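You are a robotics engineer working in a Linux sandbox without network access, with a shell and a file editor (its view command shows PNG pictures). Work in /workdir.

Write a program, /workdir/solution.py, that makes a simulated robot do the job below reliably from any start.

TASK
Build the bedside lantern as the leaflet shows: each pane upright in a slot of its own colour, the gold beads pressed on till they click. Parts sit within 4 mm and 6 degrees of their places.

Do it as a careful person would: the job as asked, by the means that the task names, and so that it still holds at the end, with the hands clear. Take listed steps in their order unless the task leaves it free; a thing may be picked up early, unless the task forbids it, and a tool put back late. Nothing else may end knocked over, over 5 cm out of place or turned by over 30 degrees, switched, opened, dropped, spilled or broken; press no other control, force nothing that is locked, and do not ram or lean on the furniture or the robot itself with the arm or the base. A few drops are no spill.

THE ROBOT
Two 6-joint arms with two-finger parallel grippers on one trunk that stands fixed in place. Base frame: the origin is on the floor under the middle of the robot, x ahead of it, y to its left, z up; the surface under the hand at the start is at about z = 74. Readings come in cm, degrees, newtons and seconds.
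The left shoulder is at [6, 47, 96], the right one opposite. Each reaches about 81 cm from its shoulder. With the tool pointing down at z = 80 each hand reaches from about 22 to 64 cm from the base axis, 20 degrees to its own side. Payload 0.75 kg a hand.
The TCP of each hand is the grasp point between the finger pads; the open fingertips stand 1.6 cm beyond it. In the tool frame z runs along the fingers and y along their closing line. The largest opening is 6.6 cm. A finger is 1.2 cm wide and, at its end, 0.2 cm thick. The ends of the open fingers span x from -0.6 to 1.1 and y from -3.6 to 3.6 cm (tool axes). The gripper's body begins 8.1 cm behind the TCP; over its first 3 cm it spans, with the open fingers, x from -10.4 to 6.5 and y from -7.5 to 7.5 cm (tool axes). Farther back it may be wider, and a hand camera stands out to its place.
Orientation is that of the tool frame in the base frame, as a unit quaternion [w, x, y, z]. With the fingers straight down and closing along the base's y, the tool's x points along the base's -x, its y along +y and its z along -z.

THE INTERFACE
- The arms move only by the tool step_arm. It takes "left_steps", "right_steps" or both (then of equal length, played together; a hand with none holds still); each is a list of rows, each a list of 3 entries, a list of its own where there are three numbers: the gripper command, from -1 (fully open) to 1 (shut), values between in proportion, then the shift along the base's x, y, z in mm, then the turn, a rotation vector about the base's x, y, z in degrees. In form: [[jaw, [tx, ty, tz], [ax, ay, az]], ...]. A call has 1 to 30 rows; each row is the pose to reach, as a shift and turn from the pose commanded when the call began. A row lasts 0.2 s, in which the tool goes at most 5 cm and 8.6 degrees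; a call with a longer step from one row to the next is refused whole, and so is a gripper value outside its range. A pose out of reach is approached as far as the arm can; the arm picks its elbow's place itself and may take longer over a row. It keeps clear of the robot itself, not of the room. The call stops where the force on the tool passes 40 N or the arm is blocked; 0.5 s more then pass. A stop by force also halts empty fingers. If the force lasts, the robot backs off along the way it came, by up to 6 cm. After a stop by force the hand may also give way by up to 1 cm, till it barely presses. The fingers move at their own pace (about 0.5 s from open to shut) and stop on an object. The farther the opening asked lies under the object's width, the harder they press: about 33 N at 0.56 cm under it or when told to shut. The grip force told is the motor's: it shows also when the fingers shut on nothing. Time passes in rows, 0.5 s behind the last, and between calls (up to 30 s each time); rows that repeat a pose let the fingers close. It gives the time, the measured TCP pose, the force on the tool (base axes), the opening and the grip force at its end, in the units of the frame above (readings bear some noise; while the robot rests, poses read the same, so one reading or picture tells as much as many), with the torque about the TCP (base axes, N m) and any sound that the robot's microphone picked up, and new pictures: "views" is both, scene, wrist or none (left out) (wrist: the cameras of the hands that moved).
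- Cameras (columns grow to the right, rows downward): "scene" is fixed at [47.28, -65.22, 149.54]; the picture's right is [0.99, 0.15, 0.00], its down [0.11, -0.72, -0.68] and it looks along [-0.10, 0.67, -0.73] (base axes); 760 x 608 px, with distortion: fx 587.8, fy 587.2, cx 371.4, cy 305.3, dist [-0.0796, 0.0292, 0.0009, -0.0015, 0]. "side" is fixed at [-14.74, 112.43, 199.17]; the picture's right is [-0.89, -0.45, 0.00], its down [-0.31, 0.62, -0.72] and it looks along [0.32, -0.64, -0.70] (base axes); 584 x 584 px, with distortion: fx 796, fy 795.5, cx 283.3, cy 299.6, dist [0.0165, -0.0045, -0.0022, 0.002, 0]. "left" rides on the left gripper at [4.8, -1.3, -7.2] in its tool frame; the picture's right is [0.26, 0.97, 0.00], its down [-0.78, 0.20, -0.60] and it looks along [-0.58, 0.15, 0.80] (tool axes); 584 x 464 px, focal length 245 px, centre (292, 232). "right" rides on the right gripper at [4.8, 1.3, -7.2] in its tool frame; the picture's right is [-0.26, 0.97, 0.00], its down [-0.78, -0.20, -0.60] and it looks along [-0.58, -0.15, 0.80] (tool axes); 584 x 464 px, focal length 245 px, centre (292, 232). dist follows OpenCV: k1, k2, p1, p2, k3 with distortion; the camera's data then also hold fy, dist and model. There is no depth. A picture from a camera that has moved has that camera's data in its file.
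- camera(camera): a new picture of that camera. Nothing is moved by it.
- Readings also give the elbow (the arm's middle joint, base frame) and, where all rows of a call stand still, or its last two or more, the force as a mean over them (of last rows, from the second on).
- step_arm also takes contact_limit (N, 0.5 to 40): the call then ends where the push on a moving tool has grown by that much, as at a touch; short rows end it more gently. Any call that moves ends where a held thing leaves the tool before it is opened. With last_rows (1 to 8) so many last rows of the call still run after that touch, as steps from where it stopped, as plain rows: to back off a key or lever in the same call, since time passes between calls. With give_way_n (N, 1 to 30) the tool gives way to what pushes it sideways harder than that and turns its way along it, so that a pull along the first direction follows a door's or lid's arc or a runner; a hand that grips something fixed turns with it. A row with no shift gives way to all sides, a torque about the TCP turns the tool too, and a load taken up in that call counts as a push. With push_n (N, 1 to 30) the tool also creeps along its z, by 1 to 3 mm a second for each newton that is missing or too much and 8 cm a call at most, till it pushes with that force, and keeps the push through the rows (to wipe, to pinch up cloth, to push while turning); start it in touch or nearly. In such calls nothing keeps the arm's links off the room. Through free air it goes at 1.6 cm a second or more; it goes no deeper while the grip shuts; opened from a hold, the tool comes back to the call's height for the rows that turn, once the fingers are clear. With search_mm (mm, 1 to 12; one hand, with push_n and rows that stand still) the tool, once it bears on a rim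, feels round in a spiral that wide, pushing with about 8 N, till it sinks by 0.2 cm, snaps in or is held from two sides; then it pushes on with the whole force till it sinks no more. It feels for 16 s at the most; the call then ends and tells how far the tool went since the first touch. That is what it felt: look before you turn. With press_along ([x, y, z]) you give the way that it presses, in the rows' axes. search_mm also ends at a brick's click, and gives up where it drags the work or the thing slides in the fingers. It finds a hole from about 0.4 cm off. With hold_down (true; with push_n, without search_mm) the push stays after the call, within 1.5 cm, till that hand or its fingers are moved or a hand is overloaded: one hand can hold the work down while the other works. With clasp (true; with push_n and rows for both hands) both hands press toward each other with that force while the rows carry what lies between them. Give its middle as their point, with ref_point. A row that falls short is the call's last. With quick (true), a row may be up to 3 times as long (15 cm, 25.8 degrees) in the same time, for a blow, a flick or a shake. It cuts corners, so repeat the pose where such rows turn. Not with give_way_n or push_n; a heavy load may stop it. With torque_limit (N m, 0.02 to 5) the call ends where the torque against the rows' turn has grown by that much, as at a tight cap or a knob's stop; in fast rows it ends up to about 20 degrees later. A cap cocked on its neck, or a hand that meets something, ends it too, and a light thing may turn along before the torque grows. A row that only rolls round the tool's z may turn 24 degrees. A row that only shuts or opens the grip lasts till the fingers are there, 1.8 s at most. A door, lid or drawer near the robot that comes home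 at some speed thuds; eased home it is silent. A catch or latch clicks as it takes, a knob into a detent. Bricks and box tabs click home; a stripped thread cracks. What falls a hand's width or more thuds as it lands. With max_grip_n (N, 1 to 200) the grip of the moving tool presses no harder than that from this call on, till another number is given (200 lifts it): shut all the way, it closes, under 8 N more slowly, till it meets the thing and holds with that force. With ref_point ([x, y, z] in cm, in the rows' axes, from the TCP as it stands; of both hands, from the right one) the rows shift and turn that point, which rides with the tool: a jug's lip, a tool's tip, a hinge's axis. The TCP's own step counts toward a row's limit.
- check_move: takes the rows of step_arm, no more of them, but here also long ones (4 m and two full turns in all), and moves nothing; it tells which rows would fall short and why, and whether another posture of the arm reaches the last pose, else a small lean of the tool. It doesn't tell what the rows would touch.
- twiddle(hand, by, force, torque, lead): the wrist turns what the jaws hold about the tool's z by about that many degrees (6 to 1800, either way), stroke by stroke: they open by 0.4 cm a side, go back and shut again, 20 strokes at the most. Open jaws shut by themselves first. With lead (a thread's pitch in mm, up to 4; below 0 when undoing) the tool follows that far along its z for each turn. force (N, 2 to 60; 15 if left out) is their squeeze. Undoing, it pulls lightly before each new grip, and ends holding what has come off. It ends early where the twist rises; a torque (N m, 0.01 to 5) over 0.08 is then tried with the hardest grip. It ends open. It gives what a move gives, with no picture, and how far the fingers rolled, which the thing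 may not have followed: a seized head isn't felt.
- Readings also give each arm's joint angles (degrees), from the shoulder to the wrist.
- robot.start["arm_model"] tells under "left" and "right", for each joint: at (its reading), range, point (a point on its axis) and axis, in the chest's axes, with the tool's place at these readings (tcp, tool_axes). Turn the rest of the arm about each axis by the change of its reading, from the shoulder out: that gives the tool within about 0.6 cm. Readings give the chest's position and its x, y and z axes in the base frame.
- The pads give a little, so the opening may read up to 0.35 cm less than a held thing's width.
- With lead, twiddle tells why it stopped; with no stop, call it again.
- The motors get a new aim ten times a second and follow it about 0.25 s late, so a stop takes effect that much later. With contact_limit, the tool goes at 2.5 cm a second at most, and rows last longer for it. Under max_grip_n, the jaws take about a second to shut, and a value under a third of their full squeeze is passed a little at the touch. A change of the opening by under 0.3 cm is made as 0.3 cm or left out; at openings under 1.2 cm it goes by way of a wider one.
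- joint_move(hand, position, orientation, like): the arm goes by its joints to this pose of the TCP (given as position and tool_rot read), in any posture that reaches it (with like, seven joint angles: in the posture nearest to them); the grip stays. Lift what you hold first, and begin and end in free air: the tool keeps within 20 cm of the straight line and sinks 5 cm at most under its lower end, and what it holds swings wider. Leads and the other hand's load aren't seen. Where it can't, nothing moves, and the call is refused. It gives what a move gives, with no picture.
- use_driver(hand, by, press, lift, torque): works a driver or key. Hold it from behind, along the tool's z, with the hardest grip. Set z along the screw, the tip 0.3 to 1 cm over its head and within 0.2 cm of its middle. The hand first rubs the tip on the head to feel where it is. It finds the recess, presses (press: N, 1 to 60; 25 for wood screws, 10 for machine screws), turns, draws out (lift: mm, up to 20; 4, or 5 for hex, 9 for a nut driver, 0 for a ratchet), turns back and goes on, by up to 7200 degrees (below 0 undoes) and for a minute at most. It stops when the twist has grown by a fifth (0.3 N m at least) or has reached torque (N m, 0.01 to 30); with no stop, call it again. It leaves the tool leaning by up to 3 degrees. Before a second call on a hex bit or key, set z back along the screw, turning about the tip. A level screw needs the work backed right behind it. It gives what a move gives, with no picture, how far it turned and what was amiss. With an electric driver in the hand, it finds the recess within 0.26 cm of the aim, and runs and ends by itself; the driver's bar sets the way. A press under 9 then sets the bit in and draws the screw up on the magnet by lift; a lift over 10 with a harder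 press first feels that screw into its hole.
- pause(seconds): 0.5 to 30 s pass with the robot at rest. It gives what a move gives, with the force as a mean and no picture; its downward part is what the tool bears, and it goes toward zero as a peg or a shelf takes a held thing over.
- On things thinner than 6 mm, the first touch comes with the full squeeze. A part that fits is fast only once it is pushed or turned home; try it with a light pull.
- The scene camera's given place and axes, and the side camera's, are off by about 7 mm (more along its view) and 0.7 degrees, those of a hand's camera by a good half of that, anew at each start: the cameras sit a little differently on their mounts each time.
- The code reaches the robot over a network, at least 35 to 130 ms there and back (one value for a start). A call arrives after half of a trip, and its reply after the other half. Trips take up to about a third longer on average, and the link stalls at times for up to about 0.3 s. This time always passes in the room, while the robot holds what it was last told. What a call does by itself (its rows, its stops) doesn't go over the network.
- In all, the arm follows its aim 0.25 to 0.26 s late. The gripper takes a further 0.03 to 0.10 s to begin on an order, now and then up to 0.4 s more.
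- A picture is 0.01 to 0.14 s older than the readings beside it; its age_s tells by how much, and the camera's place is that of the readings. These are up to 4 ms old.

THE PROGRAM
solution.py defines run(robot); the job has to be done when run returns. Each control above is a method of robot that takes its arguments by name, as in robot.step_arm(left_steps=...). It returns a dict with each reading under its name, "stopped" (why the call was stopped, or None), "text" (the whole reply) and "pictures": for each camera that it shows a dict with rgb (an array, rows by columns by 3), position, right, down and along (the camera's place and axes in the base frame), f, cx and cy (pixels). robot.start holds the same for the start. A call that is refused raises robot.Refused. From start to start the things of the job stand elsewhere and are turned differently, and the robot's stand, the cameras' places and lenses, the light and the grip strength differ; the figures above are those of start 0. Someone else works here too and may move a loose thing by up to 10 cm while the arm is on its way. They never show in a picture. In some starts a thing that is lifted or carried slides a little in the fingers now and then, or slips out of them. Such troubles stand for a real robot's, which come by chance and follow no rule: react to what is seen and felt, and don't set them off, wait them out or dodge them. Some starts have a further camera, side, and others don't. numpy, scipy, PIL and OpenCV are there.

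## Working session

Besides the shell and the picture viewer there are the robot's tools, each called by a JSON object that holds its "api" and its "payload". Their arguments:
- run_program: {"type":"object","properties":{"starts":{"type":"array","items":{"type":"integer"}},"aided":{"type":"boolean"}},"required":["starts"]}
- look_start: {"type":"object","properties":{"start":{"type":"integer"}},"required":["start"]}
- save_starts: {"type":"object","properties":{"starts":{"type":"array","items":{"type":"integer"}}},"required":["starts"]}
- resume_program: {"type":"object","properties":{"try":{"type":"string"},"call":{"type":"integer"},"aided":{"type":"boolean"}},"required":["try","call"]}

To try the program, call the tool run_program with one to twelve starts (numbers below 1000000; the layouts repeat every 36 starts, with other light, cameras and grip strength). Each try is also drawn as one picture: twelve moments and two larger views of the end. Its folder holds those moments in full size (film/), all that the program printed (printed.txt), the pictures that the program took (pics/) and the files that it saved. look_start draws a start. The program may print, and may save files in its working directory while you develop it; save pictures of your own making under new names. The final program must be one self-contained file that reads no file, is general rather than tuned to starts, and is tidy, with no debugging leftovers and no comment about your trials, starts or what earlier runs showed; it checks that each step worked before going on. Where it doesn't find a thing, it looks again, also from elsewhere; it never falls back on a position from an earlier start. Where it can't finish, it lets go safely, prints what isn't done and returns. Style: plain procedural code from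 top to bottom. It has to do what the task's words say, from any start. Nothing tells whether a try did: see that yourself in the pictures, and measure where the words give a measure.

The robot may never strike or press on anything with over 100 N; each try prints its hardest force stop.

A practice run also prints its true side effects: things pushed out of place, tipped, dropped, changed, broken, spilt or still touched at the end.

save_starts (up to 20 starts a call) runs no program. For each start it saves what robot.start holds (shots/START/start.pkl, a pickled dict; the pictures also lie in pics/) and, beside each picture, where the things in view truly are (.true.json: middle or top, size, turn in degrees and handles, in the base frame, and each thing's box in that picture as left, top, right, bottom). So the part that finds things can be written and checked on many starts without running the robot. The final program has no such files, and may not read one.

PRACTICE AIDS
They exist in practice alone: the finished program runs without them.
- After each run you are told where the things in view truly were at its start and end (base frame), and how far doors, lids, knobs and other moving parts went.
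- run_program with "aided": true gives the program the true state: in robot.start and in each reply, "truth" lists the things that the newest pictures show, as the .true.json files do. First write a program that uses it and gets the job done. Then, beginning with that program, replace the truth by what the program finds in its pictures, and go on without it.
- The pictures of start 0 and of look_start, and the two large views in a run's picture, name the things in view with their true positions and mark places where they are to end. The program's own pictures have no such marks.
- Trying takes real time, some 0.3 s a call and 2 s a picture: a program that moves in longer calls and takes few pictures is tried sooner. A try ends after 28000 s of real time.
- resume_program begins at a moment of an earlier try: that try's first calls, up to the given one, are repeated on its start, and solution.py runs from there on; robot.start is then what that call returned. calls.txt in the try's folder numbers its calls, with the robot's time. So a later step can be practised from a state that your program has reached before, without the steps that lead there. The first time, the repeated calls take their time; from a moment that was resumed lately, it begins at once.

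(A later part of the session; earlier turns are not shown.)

```bash
cd /workdir && cat src/h_plan.py src/i_move.py
```

```text
# ---------------------------------------------------------------- keeping clear of things

CELL, MAP_CORNER, MAP_CELLS = 0.25, np.array([0.0, -75.0]), (400, 600)
FINGERTIP, FINGER_BACK, BODY, TRAVEL = range(4)
MARGINS = ((0.25, 0.1), (0.5, 0.4), (1.25, 1.0), (2.0, 1.5))  # sideways and upward, for each of the above


def skin(points, spacing):
    """Points spread over the hull of the given ones."""
    n = int(2 * np.ptp(points, axis=0).max() / spacing) + 2
    shares = np.array([(i, j, n - i - j) for i in range(n + 1) for j in range(n + 1 - i)]) / n
    dense = np.vstack([points, *(shares @ points[ConvexHull(points).simplices])])
    return dense[np.unique(np.round(dense / spacing), axis=0, return_index=True)[1]]


FINGER_SKIN = np.vstack([FINGER[:4], skin(FINGER, 1.0)])
GRIPPER_SKIN = np.vstack([skin(box(*b), 2.2) for b in GRIPPER_BOXES])
LINK_SKIN = skin(LINK_SHAPE["points"], 3.5)
SKIN_MARGINS = np.r_[np.tile(np.where(FINGER_SKIN[:, 2] > -1.2, FINGERTIP, FINGER_BACK), 2),
                     np.full(len(GRIPPER_SKIN), BODY), np.full(2 * len(LINK_SKIN), TRAVEL)]
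PART_SKINS = {kind: skin(KINDS[kind]["shape"]["points"], 1.2) for kind in KINDS if kind != "board"}


def height_maps(world, without=None, extra=()):
    """The height of the top of whatever stands on the table, once for each margin."""
    bodies = [(kind_of(world, name)["shape"], placed(world, name)) for name in things(world)
              if name != without and world["frames"][name]["parent"] not in HANDS]
    tops = np.full(MAP_CELLS, TABLE_HEIGHT - 2, np.float32)
    solids = [apply(T, s["points"]) for body, T in [*bodies, *extra] for s in body["solids"]]
    for points in sorted(solids, key=lambda points: points[:, 2].max()):
        corners = (16 * (points[:, 1::-1] - MAP_CORNER[::-1]) / CELL).astype(np.int32)
        cv2.fillConvexPoly(tops, cv2.convexHull(corners), float(points[:, 2].max()), shift=4)
    discs = [cv2.getStructuringElement(cv2.MORPH_ELLIPSE, (2 * round(aside / CELL) + 1,) * 2) for aside, _ in MARGINS]
    return np.array([cv2.dilate(tops, disc) + above for disc, (_, above) in zip(discs, MARGINS)])


def intrusion(maps, margins, points):
    """How far each point would have to rise to keep its margin."""
    cells = np.clip(np.round((points[..., :2] - MAP_CORNER) / CELL).astype(int), 0, np.array(MAP_CELLS) - 1)
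    return maps[margins, cells[..., 0], cells[..., 1]] - points[..., 2]


def arm_points(world, hand, joints, gap):
    """Points on the fingers, the gripper and the links, in the order of SKIN_MARGINS."""
    frames = arm_frames(world, hand, joints)
    half = np.asarray(gap) / 2
    return np.concatenate([apply(frames[6] @ shift(0, half), FINGER_SKIN),
                           apply(frames[6] @ shift(0, -half), FINGER_SKIN * (1, -1, 1)), apply(frames[6], GRIPPER_SKIN),
                           apply(frames[1], LINK_SKIN), apply(frames[2], LINK_SKIN)], axis=-2)


def loaded_points(world, hand, joints, gap=None):
    """Points on the arm and on what it holds."""
    points, name = arm_points(world, hand, joints, gap or world[hand]["gap"]), world[hand]["holds"]
    if name is None:
        return points
    held = arm_frames(world, hand, joints)[6] @ inverse(placed(world, hand)) @ placed(world, name)
    return np.concatenate([points, apply(held, PART_SKINS[world["frames"][name]["kind"]])], axis=-2)


def apart(points, others):
    """For each set of points, whether it stays well away from the other points."""
    return cKDTree(others.reshape(-1, 3)).query(points, distance_upper_bound=3.5)[0].min(-1) > 3.5


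def strain(joints):
    """A cost for postures in which the arm is stretched or its wrist is straight or twisted far."""
    waist, shoulder, elbow, roll, wrist, spin = np.moveaxis(joints, -1, 0)
    excess = [(54 - elbow) / 16, (30 - wrist) / 15, (wrist - 100) / 20, np.abs(roll) / 110, (np.abs(spin) - 110) / 50]
    return np.sum(np.maximum(excess, 0) ** 2, axis=0)


# ---------------------------------------------------------------- ways to grip a part, and where they are possible

def grip_set(period, height, width, azimuths, tilts, reach=1.0, cost=0.0):
    """Tool poses in a part's frame; each grip lists the poses that the part's symmetry makes alike.

    A tilt is the angle of the fingers to the part's axis; reach says how near to their tips they hold it.
    """
    return [{"tools": shift(0, 0, height) @ turn("z", azimuth + np.arange(0, 360, period)) @ turn("y", -tilt)
             @ FINGERS_DOWN @ shift(-0.3, 0, -reach), "width": width, "point": np.array([0, 0, height]),
             "opening": min(width + 1.8, WIDEST), "cost": cost + (0.25 if tilt < 0 else 0) + ((abs(tilt) - 35) / 60) ** 2}
            for azimuth in azimuths for tilt in tilts]


TILTS = (-60, -45, -30, -15, 0, 15, 30, 45, 52, 60, 68)
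STEEP = (-120, -90, -75, 75, 90, 105, 120, 135)
GRIPS = {
    "candle": grip_set(15, 3.8, 3.79, [0], TILTS + STEEP),
    "post": grip_set(15, 12.95, 0.67, [0], TILTS + STEEP),
    "roof": grip_set(60, 4.4, 2.17, [0, 15, 30, 45], TILTS[1:]),
    "bead": grip_set(15, 1.2, 1.75, [0], TILTS + STEEP, reach=1.25),
    **{colour + " pane": grip_set(180, 10.3, 0.52, [90], TILTS) + grip_set(180, 10.3, 5.63, [0], TILTS, cost=0.3)
       for colour in FRAME}}


def stances(world, maps, hand, kind, T, tools, opening, entry=(0, 0, 0)):
    """Rates tool poses (given in the frame T of a part at rest) that are reached and left straight from above.

    Returns their costs (infinite where impossible) and how far the hand must rise from each to travel with the part.
    """
    cost, rise = np.full(len(tools), np.inf), np.zeros(len(tools))
    joints = joints_for(world, hand, T @ tools)
    k = np.flatnonzero(within_limits(joints))
    points = arm_points(world, hand, joints[k], np.broadcast_to(opening, len(tools))[k])
    free = intrusion(maps, SKIN_MARGINS, points).max(-1) < 0
    k, points = k[free], points[free]
    crowded = np.mean(intrusion(maps, np.minimum(SKIN_MARGINS + 1, TRAVEL), points) > 0, axis=-1)
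    load = intrusion(maps, TRAVEL, apply(T, PART_SKINS[kind]) + entry).max()
    rise[k] = np.maximum(intrusion(maps, TRAVEL, points + entry).max(-1), max(load, 3.5)) + 0.5
    above = joints_for(world, hand, shift(entry + rise[k, None] * UP) @ T @ tools[k])
    smooth = within_limits(above) & (np.abs(above - joints[k]).max(-1) < 60)
    cost[k] = np.where(smooth, strain(joints[k]) + 0.3 * strain(above) + 8 * crowded, np.inf)
    return cost, rise


def grip_costs(world, maps, kind, T, entry=(0, 0, 0)):
    """For each hand and each grip of a kind of part, the cost of the best stance when the part has this pose."""
    grips = GRIPS[kind]
    tools = np.concatenate([grip["tools"] for grip in grips])
    openings = np.repeat([grip["opening"] for grip in grips], len(grips[0]["tools"]))
    costs = np.array([stances(world, maps, hand, kind, T, tools, openings, entry)[0] for hand in HANDS])
    return costs.reshape(2, len(grips), -1).min(2) + [grip["cost"] / 2 for grip in grips]


# ---------------------------------------------------------------- seats: the places where parts are put

def seat(parent, T, depth=0.0, slack=0.3, entry=(0, 0, 0), toll=3.0):
    """depth: how far a part goes in; slack: how well to aim; entry: the side to come from; toll: the cost of a stay."""
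    return {"parent": parent, "pose": T, "depth": depth, "slack": slack, "entry": np.array(entry, float), "toll": toll}


RING = seat("plinth", shift(0, 0, DECK), RING_RIM - DECK, 0.1)
SLOTS = [seat("plinth", T @ shift(0, 0, DECK), SOCKET_RIM - DECK, 0.1) for T in SIDES]
SOCKETS = [seat("plinth", T @ shift(0, 0, DECK), SOCKET_RIM - DECK, 0.12, 1.2 * T[:3, 0]) for T in CORNERS]
TOP = seat("plinth", shift(0, 0, DECK + SHOULDER_HEIGHT), POST_HEIGHT - SHOULDER_HEIGHT, 0.13)
PINS = [seat("plinth", TOP["pose"] @ T @ shift(0, 0, EAVES), TOP["depth"] - EAVES, 0.12) for T in CORNERS]
LANTERN = shape([solid(lathe([(9.75, 0), (9.75, DECK + POST_HEIGHT + 1)], 6), RED)])


def seat_pose(world, place):
    return placed(world, place["parent"]) @ place["pose"]


def seat_entry(world, place):
    return placed(world, place["parent"])[:3, :3] @ place["entry"]


def seat_costs(world, maps, kind, place):
    return grip_costs(world, maps, kind, seat_pose(world, place), seat_entry(world, place))


def occupant(world, place):
    return next((name for name in things(world) if world["frames"][name].get("seat") is place), None)


def spare_places(world, maps, kind):
    """Places where a part may be put down on its way, to be taken again by another grip or the other hand."""
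    holes = {"post": SOCKETS, "pane": SLOTS, "bead": PINS if occupant(world, TOP) else []}.get(kind.split()[-1], [])
    places, board = [place for place in holes if occupant(world, place) is None], placed(world, "board")
    spots = shift(*np.reshape(np.meshgrid(np.arange(-17.5, 10, 1.5), np.arange(-36, 37, 1.5)), (2, -1)))
    for rest in KINDS[kind]["rests"]:
        radius = np.linalg.norm(apply(rest, PART_SKINS[kind])[:, :2], axis=1).max()
        disc = np.vstack([lathe([(r, MARGINS[TRAVEL][1] + 0.3)], 16) for r in np.linspace(0, radius + 0.5, 6)])
        free = spots[intrusion(maps, TRAVEL, apply(board @ spots, disc)).max(-1) < 0]
        free = free[(free[:, 0, 3] > BOARD_X[0] + radius) & (np.abs(free[:, 1, 3]) > 12 * (kind == "bead"))]
        far = np.array([np.linalg.norm((board @ free)[:, :2, 3] - SHOULDER[hand][:2], axis=1) for hand in HANDS])
        for k in {*np.abs(far - 44).argmin(1), far.max(0).argmin()} if len(free) else ():
            if rest[2, 2] > 0.5:
                places.append(seat("board", free[k] @ rest))
            else:
                places += [seat("board", free[k] @ turn("z", yaw) @ rest, toll=6.0) for yaw in range(0, 360, 45)]
    return places


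def next_leg(world, maps, name, start, finish, spares, direct=True):
    """The first leg of the cheapest way from the start's grips to the finish's, by way of up to two spare places.

    Returns the cost of the whole way, the hand, the grip, and the spare place where the leg ends, if any.
    """
    kind = world["frames"][name]["kind"]
    ends, rest = [finish], [0 if direct else np.inf]
    if spares:
        between = np.array([seat_costs(world, maps, kind, spare) for spare in spares])
        tolls = np.array([spare["toll"] for spare in spares])
        onward = tolls + (between + finish).min((1, 2))
        ends += list(between)
        rest += list(np.minimum(onward, tolls + ((between[:, None] + between).min((2, 3)) + onward).min(1)))
    costs = start + np.array(ends) + np.array(rest)[:, None, None]
    end, hand, grip = np.unravel_index(costs.argmin(), costs.shape)
    return costs.min(), HANDS[hand], GRIPS[kind][grip], ([None] + spares)[end]


# ---------------------------------------------------------------- paths and viewpoints

PARKED = {hand: np.array([side * -15.0, -18, 110, 0, 70, 0]) for hand, side in zip(HANDS, (1, -1))}


def raised(world, hand, joints, height):
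    """Joint angles with the tool at least this high, and drawn in as far as the arm's reach demands."""
    T = arm_frames(world, hand, joints)[6]
    inward = unit((SHOULDER[hand] - T[:3, 3]) * (1, 1, 0)) * np.arange(20.0)[:, None]
    options = joints_for(world, hand, shift(inward + UP * max(height - T[2, 3], 0)) @ T)
    lifted = options[np.argmax(options[:, 2] > min(joints[2], 34) - 0.5)]
    return lifted if within_limits(lifted) and abs(lifted[3] - joints[3]) < 45 else np.r_[lifted[:3], joints[3:]]


def through(waypoints):
    """Joint angles in short even steps from the first waypoint through the others."""
    steps = []
    for a, b in zip(waypoints, waypoints[1:]):
        fine = chain(np.linspace(a, b, 9))[6]
        pace = np.abs(untwist(inverse(fine[:-1]) @ fine[1:]))
        count = 8 * max(np.linalg.norm(pace[:, :3], axis=1).max() / 3.0, np.linalg.norm(pace[:, 3:], axis=1).max() / 6.0)
        if np.abs(b - a).max() > 0.01:
            steps += list(np.linspace(a, b, int(max(count, np.abs(b - a).max() / 7)) + 2)[1:])
    return np.array(steps or waypoints[-1:])


def route(world, maps, hand, goal):
    """Steps in joint angles that take the hand and its load to the goal, over things and past the other arm."""
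    start, other = world[hand]["joints"], loaded_points(world, OTHER[hand], world[OTHER[hand]]["joints"])
    excused = max(intrusion(maps, TRAVEL, loaded_points(world, hand, start)).max(), 0)
    for between in ([], [PARKED[hand]]):
        for height in (0, 94, 100, 106, 112, 118):
            up, *others = (raised(world, hand, joints, height) for joints in (start, *between, goal))
            rise = through([start, up])
            steps = np.vstack([rise, through([up, *others, goal])])
            points = loaded_points(world, hand, steps)
            allowed = 0.3 + excused * (np.arange(len(steps)) < len(rise))
            if np.all(intrusion(maps, TRAVEL, points).max(-1) < allowed) and apart(points[1:], other).all():
                return steps
    return None


def viewpoints(world, maps, hand, target, wish):
    """Joint angles from which the hand's camera sees the target, and how far each is from the wish.

    The wish is (azimuth, elevation, distance, roll) of the line of sight; an azimuth may be given with alternatives.
    """
    views = np.reshape(np.meshgrid(np.arange(-180, 180, 15), (20, 32, 45, 58, 72), (15, 19, 24, 30, 37),
                                   (0, 60, -60, 150, -150)), (4, -1))
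    mount = world["frames"][hand + " camera"]["pose"]
    along = mount[:3, :3] @ unit(np.array([0, -0.35, 1]))
    across = unit(np.cross((0, 1, 0), along))
    sight = pose(np.array([across, np.cross(along, across), along]).T, mount[:3, 3])
    tools = (shift(target) @ turn("z", views[0]) @ turn("y", views[1] - 90) @ FINGERS_DOWN @ turn("z", views[3])
             @ shift(0, 0, -views[2]) @ inverse(sight))
    joints = joints_for(world, hand, tools)
    cost = (np.min(wrap(views[0] - np.reshape(wish[0], (-1, 1))) ** 2, axis=0) / 35 ** 2 + ((views[1] - wish[1]) / 25) ** 2
            + ((views[2] - wish[2]) / 9) ** 2 + (wrap(views[3] - wish[3]) / 70) ** 2 + 0.5 * strain(joints))
    k = np.flatnonzero(within_limits(joints) & (tools[:, 0, 3] > 22))
    k = k[np.argsort(cost[k])][:250]
    k = k[intrusion(maps, TRAVEL, loaded_points(world, hand, joints[k], WIDEST)).max(-1) < -0.5]
    return joints[k], cost[k]


def hidden_share(world, hand, joints, points, bodies):
    """The share of the points that the bodies would hide from the hand's camera."""
    eye = apply(arm_frames(world, hand, joints)[6], world["frames"][hand + " camera"]["pose"][:3, 3])
    return np.mean(cast(bodies, eye, unit(points - eye))[0] < np.linalg.norm(points - eye, axis=1) - 1.5)


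# ---------------------------------------------------------------- moving and looking

def lead_for(joints, way):
    """How far the command must be ahead of soft joints that move this way (1, -1, or 0 at rest): friction and sag."""
    reach, lean = np.sin(np.radians([joints[1], joints[1] + joints[2] + joints[4]]))
    return way * np.array([0.11, 0.66 + 0.39 * reach, 0.4, 0.2, 0.16, 0.17]) - (0, 0.66 + reach, 0.48, 0, 0.3 * lean, 0)


def play(world, hand, commands, **options):
    """Runs commanded joint angles as rows and returns the last reply; a stop raises RuntimeError."""
    arm = world[hand]
    for first in range(0, len(commands), 30):
        poses = chain(np.array(commands[first:first + 30]))[6]
        turns = Rotation.from_matrix(poses[:, :3, :3] @ arm["command"][:3, :3].T).as_rotvec(degrees=True)
        shifts = 10 * (poses[:, :3, 3] - arm["command"][:3, 3])
        rows = [[arm["jaw"], s.tolist(), t.tolist()] for s, t in zip(shifts, turns)]
        reply = world["robot"].step_arm(**{hand + "_steps": rows}, **options)
        take_readings(world, reply)
        arm["command"] = poses[-1]
        DEBUG("play", hand, commands[first:first + 30], reply)
        if "commanded pose is now" in reply["text"]:
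            arm["command"] = arm["read"]
        if reply["stopped"] or arm["command"] is arm["read"]:
            raise RuntimeError(reply["stopped"] or "a pose was out of reach")
    return reply


def follow(world, hand, steps):
    """Moves through joint angles, leading each joint by its sag and friction."""
    before, commands = world[hand]["joints"], []
    lead = solve_joints(world[hand]["command"]) - before
    for joints in steps:
        push = np.clip((joints - before) / 0.1, -1, 1)
        lead = lead + np.abs(push) * (lead_for(joints, np.sign(push)) - lead)
        commands.append(joints + lead)
        before = joints
    return play(world, hand, commands)


def set_command(world, hand, joints):
    """A short move to an absolute pose, after which the program and the robot agree on what is commanded."""
    T = chain(joints + lead_for(joints, 0))[6]
    x, y, z, w = Rotation.from_matrix(T[:3, :3]).as_quat().tolist()
    take_readings(world, world["robot"].joint_move(hand=hand, position=(T[:3, 3] + SHOULDER[hand]).tolist(), orientation=[w, x, y, z]))
    world[hand]["command"] = T


def set_fingers(world, hand, gap):
    world[hand]["jaw"] = float(1 - 2 * gap / WIDEST)
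    return play(world, hand, [solve_joints(world[hand]["command"])] * 2)


def glide(world, hand, T, pace=1.5):
    """Takes the tool in a straight line to a pose."""
    start = placed(world, hand)
    way = untwist(inverse(start) @ T)
    count = int(max(np.linalg.norm(way[:3]) / pace, np.linalg.norm(way[3:]) / 4)) + 2
    steps = joints_for(world, hand, start @ twist(np.arange(1, count + 1)[:, None] / count * way))
    if np.any(steps[:, 2] < 16) or np.abs(np.diff(steps, axis=0, prepend=[world[hand]["joints"]])).max() > 40:
        raise RuntimeError("the straight way is out of reach")
    return follow(world, hand, steps)


def nudge(world, hand, point, by):
    """Shifts a point that rides with the hand by a small step, using only the three stiff joints."""
    arm = world[hand]
    slopes = motion(world, hand)[:, world["frames"][hand + " joints"]["slot"]][:, :3]
    change = np.r_[np.linalg.solve(slopes[:3] + np.radians(np.cross(slopes[3:].T, point).T), by), 0, 0, 0]
    lead, wanted = solve_joints(arm["command"]) - arm["joints"], lead_for(arm["joints"], 0.8 * np.sign(change))
    lead = np.where(change > 0.03, np.maximum(lead, wanted), np.where(change < -0.03, np.minimum(lead, wanted), lead))
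    return play(world, hand, [arm["joints"] + lead + share * change for share in (0.5, 1, 1)])


def settle(world, hand, T, point, slack, tries=3):
    """Nudges until a point in the hand's frame is where the pose T would have it; returns the sideways miss."""
    for remaining in range(tries, -1, -1):
        at = apply(placed(world, hand), point)
        miss = apply(T, point) - at
        DEBUG("settle", hand, miss)
        if remaining == 0 or np.linalg.norm(miss[:2]) < slack and abs(miss[2]) < 0.22:
            return np.linalg.norm(miss[:2])
        nudge(world, hand, at, miss)


def travel(world, hand, goal):
    """Takes the hand to joint angles in free air, parking the other hand if it is in the way."""
    maps = height_maps(world)
    steps = route(world, maps, hand, goal)
    if steps is None and not is_parked(world, OTHER[hand]):
        park(world, OTHER[hand])
        steps = route(world, maps, hand, goal)
    if steps is None:
        raise RuntimeError("there is no free path")
    follow(world, hand, steps)
    if np.linalg.norm(world[hand]["read"][:3, 3] - chain(goal)[6][:3, 3]) > 0.7:
        set_command(world, hand, goal)


def is_parked(world, hand):
    return np.abs(world[hand]["joints"] - PARKED[hand]).max() < 5


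def park(world, hand):
    if not is_parked(world, hand):
        steps = route(world, height_maps(world), hand, PARKED[hand])
        if steps is None:
            raise RuntimeError("there is no free path")
        follow(world, hand, steps)
        set_command(world, hand, PARKED[hand])


def look(world, camera, unsure=()):
    """Takes a picture and corrects the model by it; a loose thing that keeps missing its place counts as lost."""
    view = prepare(world["robot"].camera(camera=camera)["pictures"][camera])
    view["camera"] = camera + " camera"
    DEBUG("look", view, unsure)
    fits = study(world, view, unsure)
    for name, fit in fits.items():
        frame = world["frames"][name]
        frame["sightings"] = frame.get("sightings", 0) + good(fit)
        frame["misses"] = 0 if good(fit) else frame.get("misses", 0) + (fit[0] < 0.2 and fit[1] >= 25)
        if frame["parent"] == "board" and frame["misses"] > min(frame["sightings"], 2) and name != "plinth":
            print(f"The {frame['kind']} is not where it was.")
            frame["known"] = False
        elif frame["kind"] == "bead" and good(fit) and fit[1] > 24 and frame.get("seat") is None and frame["evidence"] < 25:
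            weigh_ends(world, view, name)
    discover(world, view)
    DEBUG("looked", view, fits)
    return fits


def go_and_see(world, hand, target, wish, points=None, bodies=None, avoid=None):
    """Takes the hand to a viewpoint near the wish from which the points are seen; returns whether there is one."""
    maps, other = height_maps(world), OTHER[hand]
    joints, cost = viewpoints(world, maps, hand, target, wish)
    avoid = loaded_points(world, other, world[other]["joints"]) if avoid is None else avoid
    k = np.flatnonzero(apart(loaded_points(world, hand, joints, WIDEST), avoid))[:40]
    if points is not None:
        cost[k] += [5 * hidden_share(world, hand, q, points, bodies) for q in joints[k]]
    for best in k[np.argsort(cost[k])][:6]:
        steps = route(world, maps, hand, joints[best])
        if steps is not None:
            follow(world, hand, steps)
            if world[hand]["jaw"] > -1 and world[hand]["holds"] is None:
                set_fingers(world, hand, WIDEST)
            return True
    return False


# board x, y (for the left hand; mirrored for the right), then azimuth, elevation, distance and roll of the line of sight
SURVEY = [(-6, 27, -15, 60, 37, 0), (-14, 34, 30, 70, 30, 60), (-2, 22, -60, 35, 30, 0), (-14, 12, -90, 70, 24, -60),
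          (2, 26, -30, 70, 30, 150), (-4, 0, -30, 55, 30, 0), (-12, 4, -50, 72, 30, -150), (0, 0, -50, 30, 24, 0)]


def survey_view(world, hand, x, y, azimuth, elevation, distance, roll):
    side = 1 if hand == "left" else -1
    if go_and_see(world, hand, apply(placed(world, "board"), (x, side * y, 2)), (side * azimuth, elevation, distance, side * roll)):
        look(world, hand)


def look_from_afar(world):
    for camera in ("scene", "side"):
        if camera + " camera" in world["frames"]:
            look(world, camera)


def survey(world):
    """Finds the kit, and learns the arms' and cameras' errors by seeing it from many postures."""
    for hand in HANDS:
        set_command(world, hand, raised(world, hand, world[hand]["joints"], 104))
    for hand in HANDS:
        follow(world, hand, through([world[hand]["joints"], PARKED[hand]]))
    view = prepare(world["robot"].camera(camera="scene")["pictures"]["scene"])
    view["camera"] = "scene camera"
    if lay_out(world, view) < 0.25:
        raise RuntimeError("the board with the kit is not to be seen")
    look_from_afar(world)
    for hand in HANDS:
        for wish in SURVEY:
            survey_view(world, hand, *wish)
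        park(world, hand)


def search(world):
    """Looks for lost things: from afar with the arms out of the way, then closely where they were, then everywhere."""
    if not missing(world):
        return
    for hand in HANDS:
        park(world, hand)
    look_from_afar(world)
    for name in missing(world):
        last = apply(placed(world, name), middle_of(world, name)) * (1, 1, 0) + (TABLE_HEIGHT + 2) * UP
        for hand in sorted(HANDS, key=lambda hand: np.linalg.norm(SHOULDER[hand] - last)):
            for swing, elevation in ((0, 72), (50, 45), (-50, 45)):
                if name in missing(world) and go_and_see(world, hand, last, (heading(last - SHOULDER[hand]) + swing, elevation, 30, 0)):
                    look(world, hand)
            park(world, hand)
    for hand in HANDS:
        for wish in SURVEY:
            if missing(world):
                survey_view(world, hand, *wish)
        park(world, hand)
```

```bash
cd /workdir && cat src/j_skills.py src/k_job.py; cat hooks.py build.sh resume.py dry.py lib.py ed.py
```

```text
# ---------------------------------------------------------------- taking and placing

HOVER = 0.5
STIFFNESS = np.array([300.0, 490, 360, 230, 230, 230])  # N cm for each degree between a joint and its command


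def clear_the_line(world, hand, line):
    """Parks the other hand if it stands in the way of these tool poses; returns the points that this arm sweeps."""
    swept, other = loaded_points(world, hand, joints_for(world, hand, line), WIDEST), OTHER[hand]
    if not apart(swept, loaded_points(world, other, world[other]["joints"])).all():
        park(world, other)
    return swept


def lose(world, name):
    """Notes that a thing is no longer in the hand or at its place."""
    T = inverse(placed(world, "board")) @ placed(world, name)
    set_frame(world, name, "board", T, np.zeros(6), known=False, seat=None)
    for hand in HANDS:
        if world[hand]["holds"] == name:
            world[hand]["holds"] = None


def check_grip(world, hand):
    name, width = world[hand]["holds"], world[hand]["grip"]["width"]
    if not max(width - 0.6, 0.15) < world[hand]["gap"] < width + 0.5:
        lose(world, name)
        raise RuntimeError(f"the {world['frames'][name]['kind']} is not in the fingers")


def take(world, hand, name, grip):
    """Grips a part from above and lifts it clear."""
    kind, start = world["frames"][name]["kind"], placed(world, name)
    cost, rise = stances(world, height_maps(world, name), hand, kind, start, grip["tools"], grip["opening"])
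    tool, rise = grip["tools"][cost.argmin()], max(rise[cost.argmin()], 5.0)
    line = shift(np.linspace(0, rise, 4)[:, None] * UP) @ start @ tool
    clear_the_line(world, hand, line)
    set_fingers(world, hand, grip["opening"])
    travel(world, hand, joints_for(world, hand, line[-1]))
    for height, leeway in ((4.0, 0.3), (0.0, 0.1)):
        glide(world, hand, shift(height * UP) @ placed(world, name) @ tool)
        allow_slip(world, name, leeway)
        fit = look(world, hand, [name]).get(name)
        if poor(fit):
            lose(world, name)
            raise RuntimeError(f"the {kind} is not where it was")
        change = untwist(inverse(start) @ placed(world, name))
        if np.linalg.norm(change[:3]) > 0.8 or np.linalg.norm(change[3:]) > 15:
            raise RuntimeError(f"the {kind} lies otherwise than it seemed")
    settle(world, hand, placed(world, name) @ tool, apply(inverse(tool), grip["point"]), 0.12)
    set_fingers(world, hand, 0)
    pads = placed(world, hand) @ shift(apply(inverse(tool), grip["point"]))
    ideal = placed(world, hand) @ inverse(tool)
    askew = untwist(inverse(pads) @ placed(world, name) @ inverse(ideal) @ pads) * (1, 0, 1, 0, 1, 0)
    held = inverse(placed(world, hand)) @ pads @ twist(askew) @ inverse(pads) @ ideal
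    set_frame(world, name, hand, held, spread(0.04, 0.5), seat=None)
    world[hand].update(holds=name, grip=grip)
    check_grip(world, hand)
    glide(world, hand, shift(rise * UP) @ placed(world, hand))
    see_load(world, hand, 0.25)


def see_load(world, hand, slip):
    """Checks that the part is still held and measures how it sits in the fingers."""
    check_grip(world, hand)
    allow_slip(world, world[hand]["holds"], slip)
    return look(world, hand).get(world[hand]["holds"])


def post_watcher(world, hand, place, line, swept):
    """Takes the other hand's camera to where it sees the held part go into its seat, across the fingers' plane."""
    name, hover = world[hand]["holds"], shift((place["depth"] + HOVER) * UP) @ line[0]
    foot = apply(seat_pose(world, place), (place["depth"] + HOVER) * UP)
    points = foot + np.linspace(0, 2 * middle_of(world, name)[2], 5)[:, None] * UP
    bodies = [(kind_of(world, other)["shape"], placed(world, other)) for other in things(world) if other != name]
    wish = (heading(hover[:3, 1]) + np.array([0, 180]), 30, 17, 0)
    return go_and_see(world, OTHER[hand], points[1], wish, points, bodies + [(GRIPPER_SHAPE, hover)], swept)


def put(world, hand, place):
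    """Carries the held part to a place, lowers it in under the eyes of both hands' cameras and lets go."""
    name, grip = world[hand]["holds"], world[hand]["grip"]
    kind, depth = world["frames"][name]["kind"], place["depth"]
    alike = turn("z", np.arange(0, 360, KINDS[kind]["period"]))
    tools = alike @ inverse(placed(world, name)) @ placed(world, hand)
    entry = seat_entry(world, place)
    cost, rise = stances(world, height_maps(world), hand, kind, seat_pose(world, place), tools, grip["opening"], entry)
    alike, rise = alike[cost.argmin()], rise[cost.argmin()]

    def tool_at(height):
        return shift(height * UP) @ seat_pose(world, place) @ alike @ inverse(placed(world, name)) @ placed(world, hand)

    def foot():
        return apply(inverse(placed(world, hand)) @ placed(world, name), np.zeros(3))

    line = shift(np.linspace(0, 1, 4)[:, None] * (entry + rise * UP)) @ tool_at(0)
    swept = clear_the_line(world, hand, line)
    travel(world, hand, joints_for(world, hand, line[-1]))
    cameras = [OTHER[hand], hand] if depth and post_watcher(world, hand, place, line, swept) else [hand]
    allow_slip(world, "plinth", 0.1)
    see_load(world, hand, 0.25)
    look(world, cameras[0])
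    glide(world, hand, shift(0.4 * entry) @ tool_at(depth + HOVER + 0.8))
    for attempt in range(6):
        glide(world, hand, tool_at(depth + HOVER))
        for _ in range(3):
            settle(world, hand, tool_at(depth + HOVER), foot(), place["slack"])
            check_grip(world, hand)
            allow_slip(world, name, 0.02)
            for camera in cameras:
                look(world, camera)
            if settle(world, hand, tool_at(depth + HOVER), foot(), place["slack"], 0) < 1.3 * place["slack"]:
                break
        if lower(world, hand, tool_at, foot(), depth, kind == "bead" and depth > 0):
            break
        print(f"The {kind} met the rim; aiming again.")
        allow_slip(world, name, 0.15)
        allow_slip(world, "plinth", 0.05)
    else:
        glide(world, hand, shift(entry) @ tool_at(rise))
        raise RuntimeError(f"the {kind} does not go in")
    for gap in (grip["width"] + 0.4, grip["opening"]):
        set_fingers(world, hand, gap)
    world[hand]["holds"] = None
    set_frame(world, name, place["parent"], place["pose"] @ alike, spread((0.05, 0.08, 0.05), (1.0, 2.5, 0.5)), seat=place)
    allow_slip(world, "plinth", 0.05)
    glide(world, hand, shift(max(rise - depth, 4) * UP) @ placed(world, hand))
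    fits = [look(world, camera, [name]).get(name) for camera in cameras]
    DEBUG("put", name, place)
    if not any(map(good, fits)) and any(map(poor, fits)):
        lose(world, name)
        raise RuntimeError(f"the {kind} did not stay in its place")


def lower(world, hand, tool_at, foot, depth, snaps):
    """Lowers the part in steps; returns whether it went all the way down."""
    for height in np.linspace(depth - 0.1, -0.1, int(depth / 0.65) + 2):
        glide(world, hand, tool_at(height), 0.4)
        miss = apply(placed(world, hand), foot) - apply(tool_at(height), foot)
        DEBUG("lower", hand, height, miss)
        if miss[2] > 0.38 and height + miss[2] > 0.3:
            return snaps and height + miss[2] < depth - 0.5 and press(world, hand, tool_at, foot)
    return not snaps or press(world, hand, tool_at, foot)


def press(world, hand, tool_at, foot):
    """Presses straight down, harder and harder, until a click is heard; returns whether there was one."""
    start = solve_joints(world[hand]["command"])
    slopes = motion(world, hand)[:, world["frames"][hand + " joints"]["slot"]]
    lever = np.degrees(slopes[2] + np.radians(np.cross(slopes[3:].T, apply(placed(world, hand), foot))[:, 2]))
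    for force in range(4, 33, 4):
        reply = play(world, hand, [start - force * lever / STIFFNESS] * 2)
        DEBUG("press", hand, force, apply(placed(world, hand), foot) - apply(tool_at(0), foot), reply)
        if "click" in reply["text"]:
            break
    play(world, hand, [start - 0.5 * force * lever / STIFFNESS, start])
    return "click" in reply["text"]


# ---------------------------------------------------------------- the job

def back_off(world):
    """After trouble: notes what has left the fingers and takes the hands straight up until they are clear."""
    for hand in HANDS:
        if world[hand]["holds"] and world[hand]["gap"] < max(world[hand]["grip"]["width"] - 0.6, 0.15):
            lose(world, world[hand]["holds"])
        if world[hand]["holds"] is None and world[hand]["jaw"] == 1:
            set_fingers(world, hand, world[hand]["grip"]["opening"])
        depth = intrusion(height_maps(world), TRAVEL, loaded_points(world, hand, world[hand]["joints"])).max()
        if depth > 0.3:
            glide(world, hand, shift(min(depth + 0.5, 6) * UP) @ placed(world, hand))


def unload(world, hand, place):
    """Puts the held part in its place if this grip can, otherwise down where the next grip can go on from."""
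    name, grip = world[hand]["holds"], world[hand]["grip"]
    kind, maps = world["frames"][name]["kind"], height_maps(world)
    tools = turn("z", np.arange(0, 360, KINDS[kind]["period"])) @ inverse(placed(world, name)) @ placed(world, hand)

    def cost(end):
        return stances(world, maps, hand, kind, seat_pose(world, end), tools, grip["opening"], seat_entry(world, end))[0].min()

    if np.isinf(cost(place)):
        place = min(spare_places(world, maps, name), key=cost)
    if np.isinf(cost(place)):
        raise RuntimeError(f"there is nowhere to put the {kind}")
    put(world, hand, place)


def bring(world, kind, place, finals):
    """Brings a part of this kind to its place, whatever goes wrong on the way; returns whether it is there."""
    end = place
    for attempt in range(10):
        if occupant(world, place):
            return True
        try:
            DEBUG("step", kind, place)
            hand = next((hand for hand in HANDS if world[hand]["holds"]), None)
            if hand is None:
                search(world)
                names = [name for name in things(world, kind)
                         if not any(world["frames"][name].get("seat") is final for final in finals)]
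                plans = [(*plan_move(world, height_maps(world, name), name, place, False), name) for name in names]
                if min((plan[0] for plan in plans), default=0) > 6:
                    plans = [(*plan_move(world, height_maps(world, name), name, place), name) for name in names]
                cost, hand, grip, end, name = min(plans, key=lambda plan: plan[0], default=(np.inf,) * 5)
                DEBUG("plan", name, cost, hand, grip, end)
                if np.isinf(cost):
                    return False
                take(world, hand, name, grip)
            unload(world, hand, end)
        except (RuntimeError, world["robot"].Refused) as trouble:
            print(f"Trouble with a {kind}: {trouble}.")
            back_off(world)
    return False


def run(robot):
    world = new_world(robot)
    DEBUG("world", world)
    survey(world)
    search(world)

    def far_first(places, hand):
        return sorted(places, key=lambda place: -np.linalg.norm(seat_pose(world, place)[:2, 3] - SHOULDER[hand][:2]))

    steps = [("candle", RING)]
    steps += [(SIDE_COLOURS[k] + " pane", SLOTS[k]) for k in np.argsort([-np.linalg.norm(seat_pose(world, place)[:2, 3] - SHOULDER["left"][:2]) for place in SLOTS])]
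    steps += [("post", place) for place in far_first(SOCKETS, "right")]
    steps += [("roof", TOP)] + [("bead", place) for place in PINS]
    for number, (kind, place) in enumerate(steps):
        if not bring(world, kind, place, [place for _, place in steps[:number]]):
            print(f"Not done: the {kind} and what follows it.")
            break
    for hand in HANDS:
        park(world, hand)


# ---- development hooks (never in the final file)
import pickle as _pk, time as _tm, os as _os
_D = {'w': None, 'log': [], 'n': 0, 'calls': 0, 't0': _tm.process_time(), 'time': 0, 'truth': None}
np.set_printoptions(linewidth=250, suppress=True, precision=2)
_ALL = [RING] + SLOTS + SOCKETS + [TOP] + PINS
def _pname(p):
    for k, q in enumerate(_ALL):
        if q is p: return (['ring'] + ['slot%d' % i for i in range(6)] + ['socket%d' % i for i in range(6)] + ['top'] + ['pin%d' % i for i in range(6)])[k]
    return None if p is None else 'spare%s' % p['pose'][:3, 3].round(0)
def _snap(w):
    fr = {k: dict(f, seat=next((i for i, q in enumerate(_ALL) if q is f.get('seat')), f.get('seat'))) for k, f in w['frames'].items()}
    return {**{k: v for k, v in w.items() if k not in ('robot', 'frames')}, 'frames': fr}
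def _unsnap(s, robot=None):
    for f in s['frames'].values():
        if isinstance(f.get('seat'), int): f['seat'] = _ALL[f['seat']]
    s['robot'] = robot
    return s
class _Spy:
    def __init__(s, r): s.r = r; s.start = r.start; s.Refused = r.Refused
    def __getattr__(s, k):
        def f(**a):
            if _D['calls'] > _D.get('limit', 2500): _pk.dump(_D['log'], open('dbg/moves.pkl', 'wb')); raise KeyError('dev stop')
            _D['calls'] += 1; o = getattr(s.r, k)(**a); _D['time'] = o.get('time_s', _D['time'])
            if o.get('truth'): _D['truth'] = o['truth']
            if k == 'camera': _D['pic'] = {x: y for x, y in o['pictures'][a['camera']].items() if x != 'rgb'}
            extra = [l for l in o['text'].split('\n') if l and not l.startswith(('left', 'right', 'chest', 'time_s'))] if k != 'camera' else []
            if extra: print('   #%d %s: %s' % (_D['calls'], k, ' | '.join(extra)[:400]))
            return o
        return f
def DEBUG(tag, *a):
    w = _D['w']; c = '#%d' % _D['calls']
    if tag == 'world':
        _D['w'] = a[0]; a[0]['robot'] = _Spy(a[0]['robot']); _os.makedirs('dbg', exist_ok=True)
    elif tag == 'play':
        _D['log'].append((_D['calls'], a[0], np.array(a[1]), w[a[0]]['joints'].copy(), w[a[0]]['force'], w[a[0]]['gap'], _D.get('ctx')))
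    elif tag == 'look':
        if not _D.get('dry'): _pk.dump((_snap(w), _D['pic'], a[0]['camera'], list(a[1])), open('dbg/look%04d.pkl' % _D['calls'], 'wb'))
        _D['before'] = {k: placed(w, k) for k in things(w)}; _D['cam'] = placed(w, a[0]['camera'])
    elif tag == 'looked':
        f = a[1]; held = [w[h]['holds'] for h in HANDS if w[h]['holds']]; o = ''
        for k in held:
            h = w['frames'][k]['parent']
            o += ' %s %.2f/%d d%s sd %.2f' % (k, *f.get(k, (0, 0)), (inverse(placed(w, 'plinth')) @ placed(w, k))[:3, 3] - (inverse(_D['before']['plinth']) @ _D['before'][k])[:3, 3], doubt_between(w, k, 'plinth', placed(w, k)[:3, 3]))
        print('  %s look %s n%d mean %.2f%s%s' % (c, a[0]['camera'][:5], len(f), np.mean([x[0] for x in f.values()] or 0), o, ''.join(' LOW %s %.2f/%d' % (k, *x) for k, x in f.items() if x[0] < .38 and x[1] >= 12)))
    elif tag == 'step':
        print('%s t=%.0f cpu=%.0f STEP %s %s' % (c, _D['time'], _tm.process_time() - _D['t0'], a[0], _pname(a[1])))
        if not _D.get('dry'): _pk.dump(_snap(w), open('dbg/step%04d.pkl' % _D['calls'], 'wb')); _pk.dump(_D['log'], open('dbg/moves.pkl', 'wb'))
    elif tag == 'plan':
        g = a[3]
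        if isinstance(g, dict): print(' plan %s cost %.2f %s width %.2f tilt %.0f -> %s' % (a[0], a[1], a[2], g['width'], np.degrees(np.arctan2(-g['tools'][0][2, 0], -g['tools'][0][2, 2])), _pname(a[4])))
        else: print(' no plan')
    elif tag == 'settle': print('    settle', a[1])
    elif tag == 'lower': print('   %s lower %.2f miss %s F %s' % (c, a[1], a[2], w[a[0]]['force']))
    elif tag == 'press': print('   %s press %.0f at %s F %s' % (c, a[1], a[2], w[a[0]]['force']))
    elif tag == 'put': print(' put', a[0], untwist(twist(w['error'][w['frames'][a[0]]['slot']])), 'plinth', untwist(inverse(placed(w, 'board')) @ placed(w, 'plinth')))
    elif tag == 'ends': print('    ends', a[0], a[1][:5], np.array(a[2]).ravel(), '%.1f' % a[3])
    else: print('    found?', tag, a[0][:5], '%.2f %.2f/%d' % a[1:4], a[4])
#!/bin/sh
# dev build: ./build.sh [extra files]; final build: ./build.sh final
cd /workdir
if [ "$1" = final ]; then cat src/*.py | grep -v '^ *DEBUG(' > solution.py; else cat src/*.py hooks.py "$@" > solution.py; fi
# python3 resume.py RUN CALL [limit] : builds solution.py that goes on from dbg/step<CALL>.pkl
import sys,base64,zlib,os
run,call=sys.argv[1],int(sys.argv[2])
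b=base64.b64encode(zlib.compress(open(f'runs/{run}/dbg/step{call:04d}.pkl','rb').read())).decode()
open('x.py','w').write(f'''
import base64,zlib
_D['calls']={call}; _D['limit']={int(sys.argv[3]) if len(sys.argv)>3 else 2500}
def new_world(robot): return _unsnap(_pk.loads(zlib.decompress(base64.b64decode("{b}"))),robot)
def survey(world): pass
''')
os.system('./build.sh x.py')
# kinematic dry run: true layout, perfect robot, no pictures
from lib import *
import lib
exec(open('hooks.py').read(),lib.__dict__)
class Bot:
    class Refused(Exception): pass
    def __init__(s,d):
        s.start=d; s.T={}; s.gap={h:6.6 for h in HANDS}; s.t=0; s.pics=0; s.lead={h:np.zeros(6) for h in HANDS}
        for h in HANDS:
            w,x,y,z=d[h+'_tool_rot']; s.T[h]=pose(Rotation.from_quat([x,y,z,w]).as_matrix(),d[h+'_position']-SHOULDER[h])
    def rep(s):
        o=dict(stopped=None,text='left click',time_s=s.t)
        for h,T in s.T.items():
            q=Rotation.from_matrix(T[:3,:3]).as_quat(); o.update({h+'_position':T[:3,3]+SHOULDER[h],h+'_tool_rot':[q[3],*q[:3]],h+'_grip_width':s.gap[h],h+'_contact_force':[0,0,0]})
        return o
    def joint_move(s,hand,position,orientation):
        w,x,y,z=orientation; s.T[hand]=pose(Rotation.from_quat([x,y,z,w]).as_matrix(),position-SHOULDER[hand]); s.t+=1.5; return s.rep()
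    def step_arm(s,**k):
        for h in HANDS:
            if h+'_steps' in k:
                R=k[h+'_steps']; a=np.array([[0]*6]+[r[1]+r[2] for r in R]); a[:,:3]/=10; P=twist(a)
                dd=np.linalg.norm(np.diff(a[:,:3],axis=0),axis=1).max(); da=np.linalg.norm(untwist(inverse(P[:-1])@P[1:])[:,3:],axis=1).max()
                if dd>5 or da>8.6: print('LONG',dd,da)
                s.T[h]=pose(P[-1,:3,:3]@s.T[h][:3,:3],s.T[h][:3,3]+a[-1,:3]); s.t+=.2*len(R)+.6
                s.gap[h]=(1-R[-1][0])*3.3 if R[-1][0]<1 else s.width
        return s.rep()
def dry(n,beads=None):
    d=start_of(n); bot=Bot(d); lib._D.update(dry=True,calls=0); lib.lead_for=lambda j,w:np.zeros(6)
    def look(world,camera,unsure=()): bot.pics+=1; return {k:(.7,50) for k in things(world)}
    def survey(w):
        v=mkview(d['pictures']['scene'],'scene'); lay_out(w,v)
        B=true_board(d['truth']); set_frame(w,'board',None,B,np.zeros(6))
        for t in d['truth']:
            for k in('plinth','candle','roof'):
                if k in t['name']: set_frame(w,k,'board',inverse(B)@shift(t['centre'][0],t['centre'][1],74.6)@turn('z',t['yaw']+90),np.zeros(6),known=True)
        for rep in range(2):
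            for c in d['pictures']: v=mkview(d['pictures'][c],c); study(w,v,[]); discover(w,v)
        for k in missing(w): del w['frames'][k]
        P={k:inverse(placed(w,'board'))@placed(w,k) for k in things(w,'bead')}; w['error']*=0
        for k,T in P.items(): set_frame(w,k,'board',T,np.zeros(6))
        for h in HANDS: follow(w,h,through([w[h]['joints'],PARKED[h]]))
        for h in HANDS:
            for wish in SURVEY: survey_view(w,h,*wish)
            park(w,h)
    def take(world,hand,name,grip): bot.width=grip['width']; return take0(world,hand,name,grip)
    lib.look,lib.survey,lib.take=look,survey,take
    lib.run(bot); print('END',n,'t',round(bot.t),'pics',bot.pics,'calls',lib._D['calls'])
take0=lib.take
if __name__=='__main__':
    for n in map(int,sys.argv[1:]): dry(n)
import pickle,glob,sys,time,json,os
for _f in sorted(glob.glob('/workdir/src/*.py')): exec(compile(open(_f).read(),_f,'exec'))
np.set_printoptions(linewidth=200,suppress=True,precision=2)
class Still:
    def __init__(s,start): s.start=start
def start_of(n):
    d=pickle.load(open(f'/workdir/shots/{n}/start.pkl','rb'))
    d['truth']=max((json.load(open(f))['things'] for f in glob.glob(f'/workdir/shots/{n}/pics/*.true.json')),key=len); return d
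def mkview(p,c): v=prepare(p); v['camera']=c+' camera'; return v
def overlay(world,view,scale=1,wanted=None):
    im=cv2.resize(np.clip(255*(view['rgb']/255)**.8,0,255).astype(np.uint8)[...,::-1],None,fx=scale,fy=scale,interpolation=cv2.INTER_CUBIC).copy()
    s=samples(world,view,wanted or things(world),3,400)
    if s is not None:
        o,l=edge_candidates(view,s,2); w=(l*np.exp(-.5*(o/.9)**2)).sum(1)
        for i,(p,n) in enumerate(zip(s['pixel'],s['normal'])):
            t=np.array([n[1],-n[0]])*.7
            cv2.line(im,tuple((((p-t+.5)*scale-.5)*16).astype(int)),tuple((((p+t+.5)*scale-.5)*16).astype(int)),(0,255,0) if w[i]>.15 else (255,0,255),1,cv2.LINE_AA,4)
    return im[::-1,::-1].copy() if view['camera'][0] in 'lr' else im
def grid(ims,cols,out='/workdir/v/a.png'):
    H=max(i.shape[0] for i in ims);W=max(i.shape[1] for i in ims)
    ims=[np.pad(i,((0,H-i.shape[0]),(0,W-i.shape[1]),(0,0))) for i in ims]
    while len(ims)%cols: ims.append(ims[0]*0)
    cv2.imwrite(out,np.vstack([np.hstack(ims[i:i+cols]) for i in range(0,len(ims),cols)]))
def true_board(tr):
    posts=[t for t in tr if t['name']=='lantern post']; panes=[t for t in tr if 'pane' in t['name']]
    A=np.vstack([POST_STANDS[:,:2,3],PANE_STANDS[:,:2,3]])[[0,1,2,3,4,5,8,7,6,10,9,11]]
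    Bp=np.array([t['centre'][:2] for t in posts+panes])
    a0,b0=A.mean(0),Bp.mean(0); H=(A-a0).T@(Bp-b0); yaw=np.degrees(np.arctan2(H[0,1]-H[1,0],H[0,0]+H[1,1]))
    return shift(b0[0],b0[1],74.6)@turn('z',yaw)@shift(-a0[0],-a0[1])
def fs(f): return ' '.join('%s:%.2f/%d'%(k.replace(' ',''),*v) for k,v in sorted(f.items()))
def DEBUG(*a): pass
def sub(f,a,b,n=1):
    f='/workdir/src/'+f if '/' not in f else f
    s=open(f).read(); assert s.count(a)>=1,(f,a); assert n==0 or s.count(a)==1,('many',f,a); open(f,'w').write(s.replace(a,b))
def put_def(f,name,text):
    """replace top-level def"""
    import re
    f='/workdir/src/'+f; s=open(f).read(); m=re.search(r'^def %s\(.*?(?=^\S|\Z)'%name,s,re.S|re.M); assert m,name
    tail=m.group(0)[len(m.group(0).rstrip('\n')):]
    open(f,'w').write(s[:m.start()]+(text.strip('\n')+tail if text.strip() else '')+s[m.end():])
```

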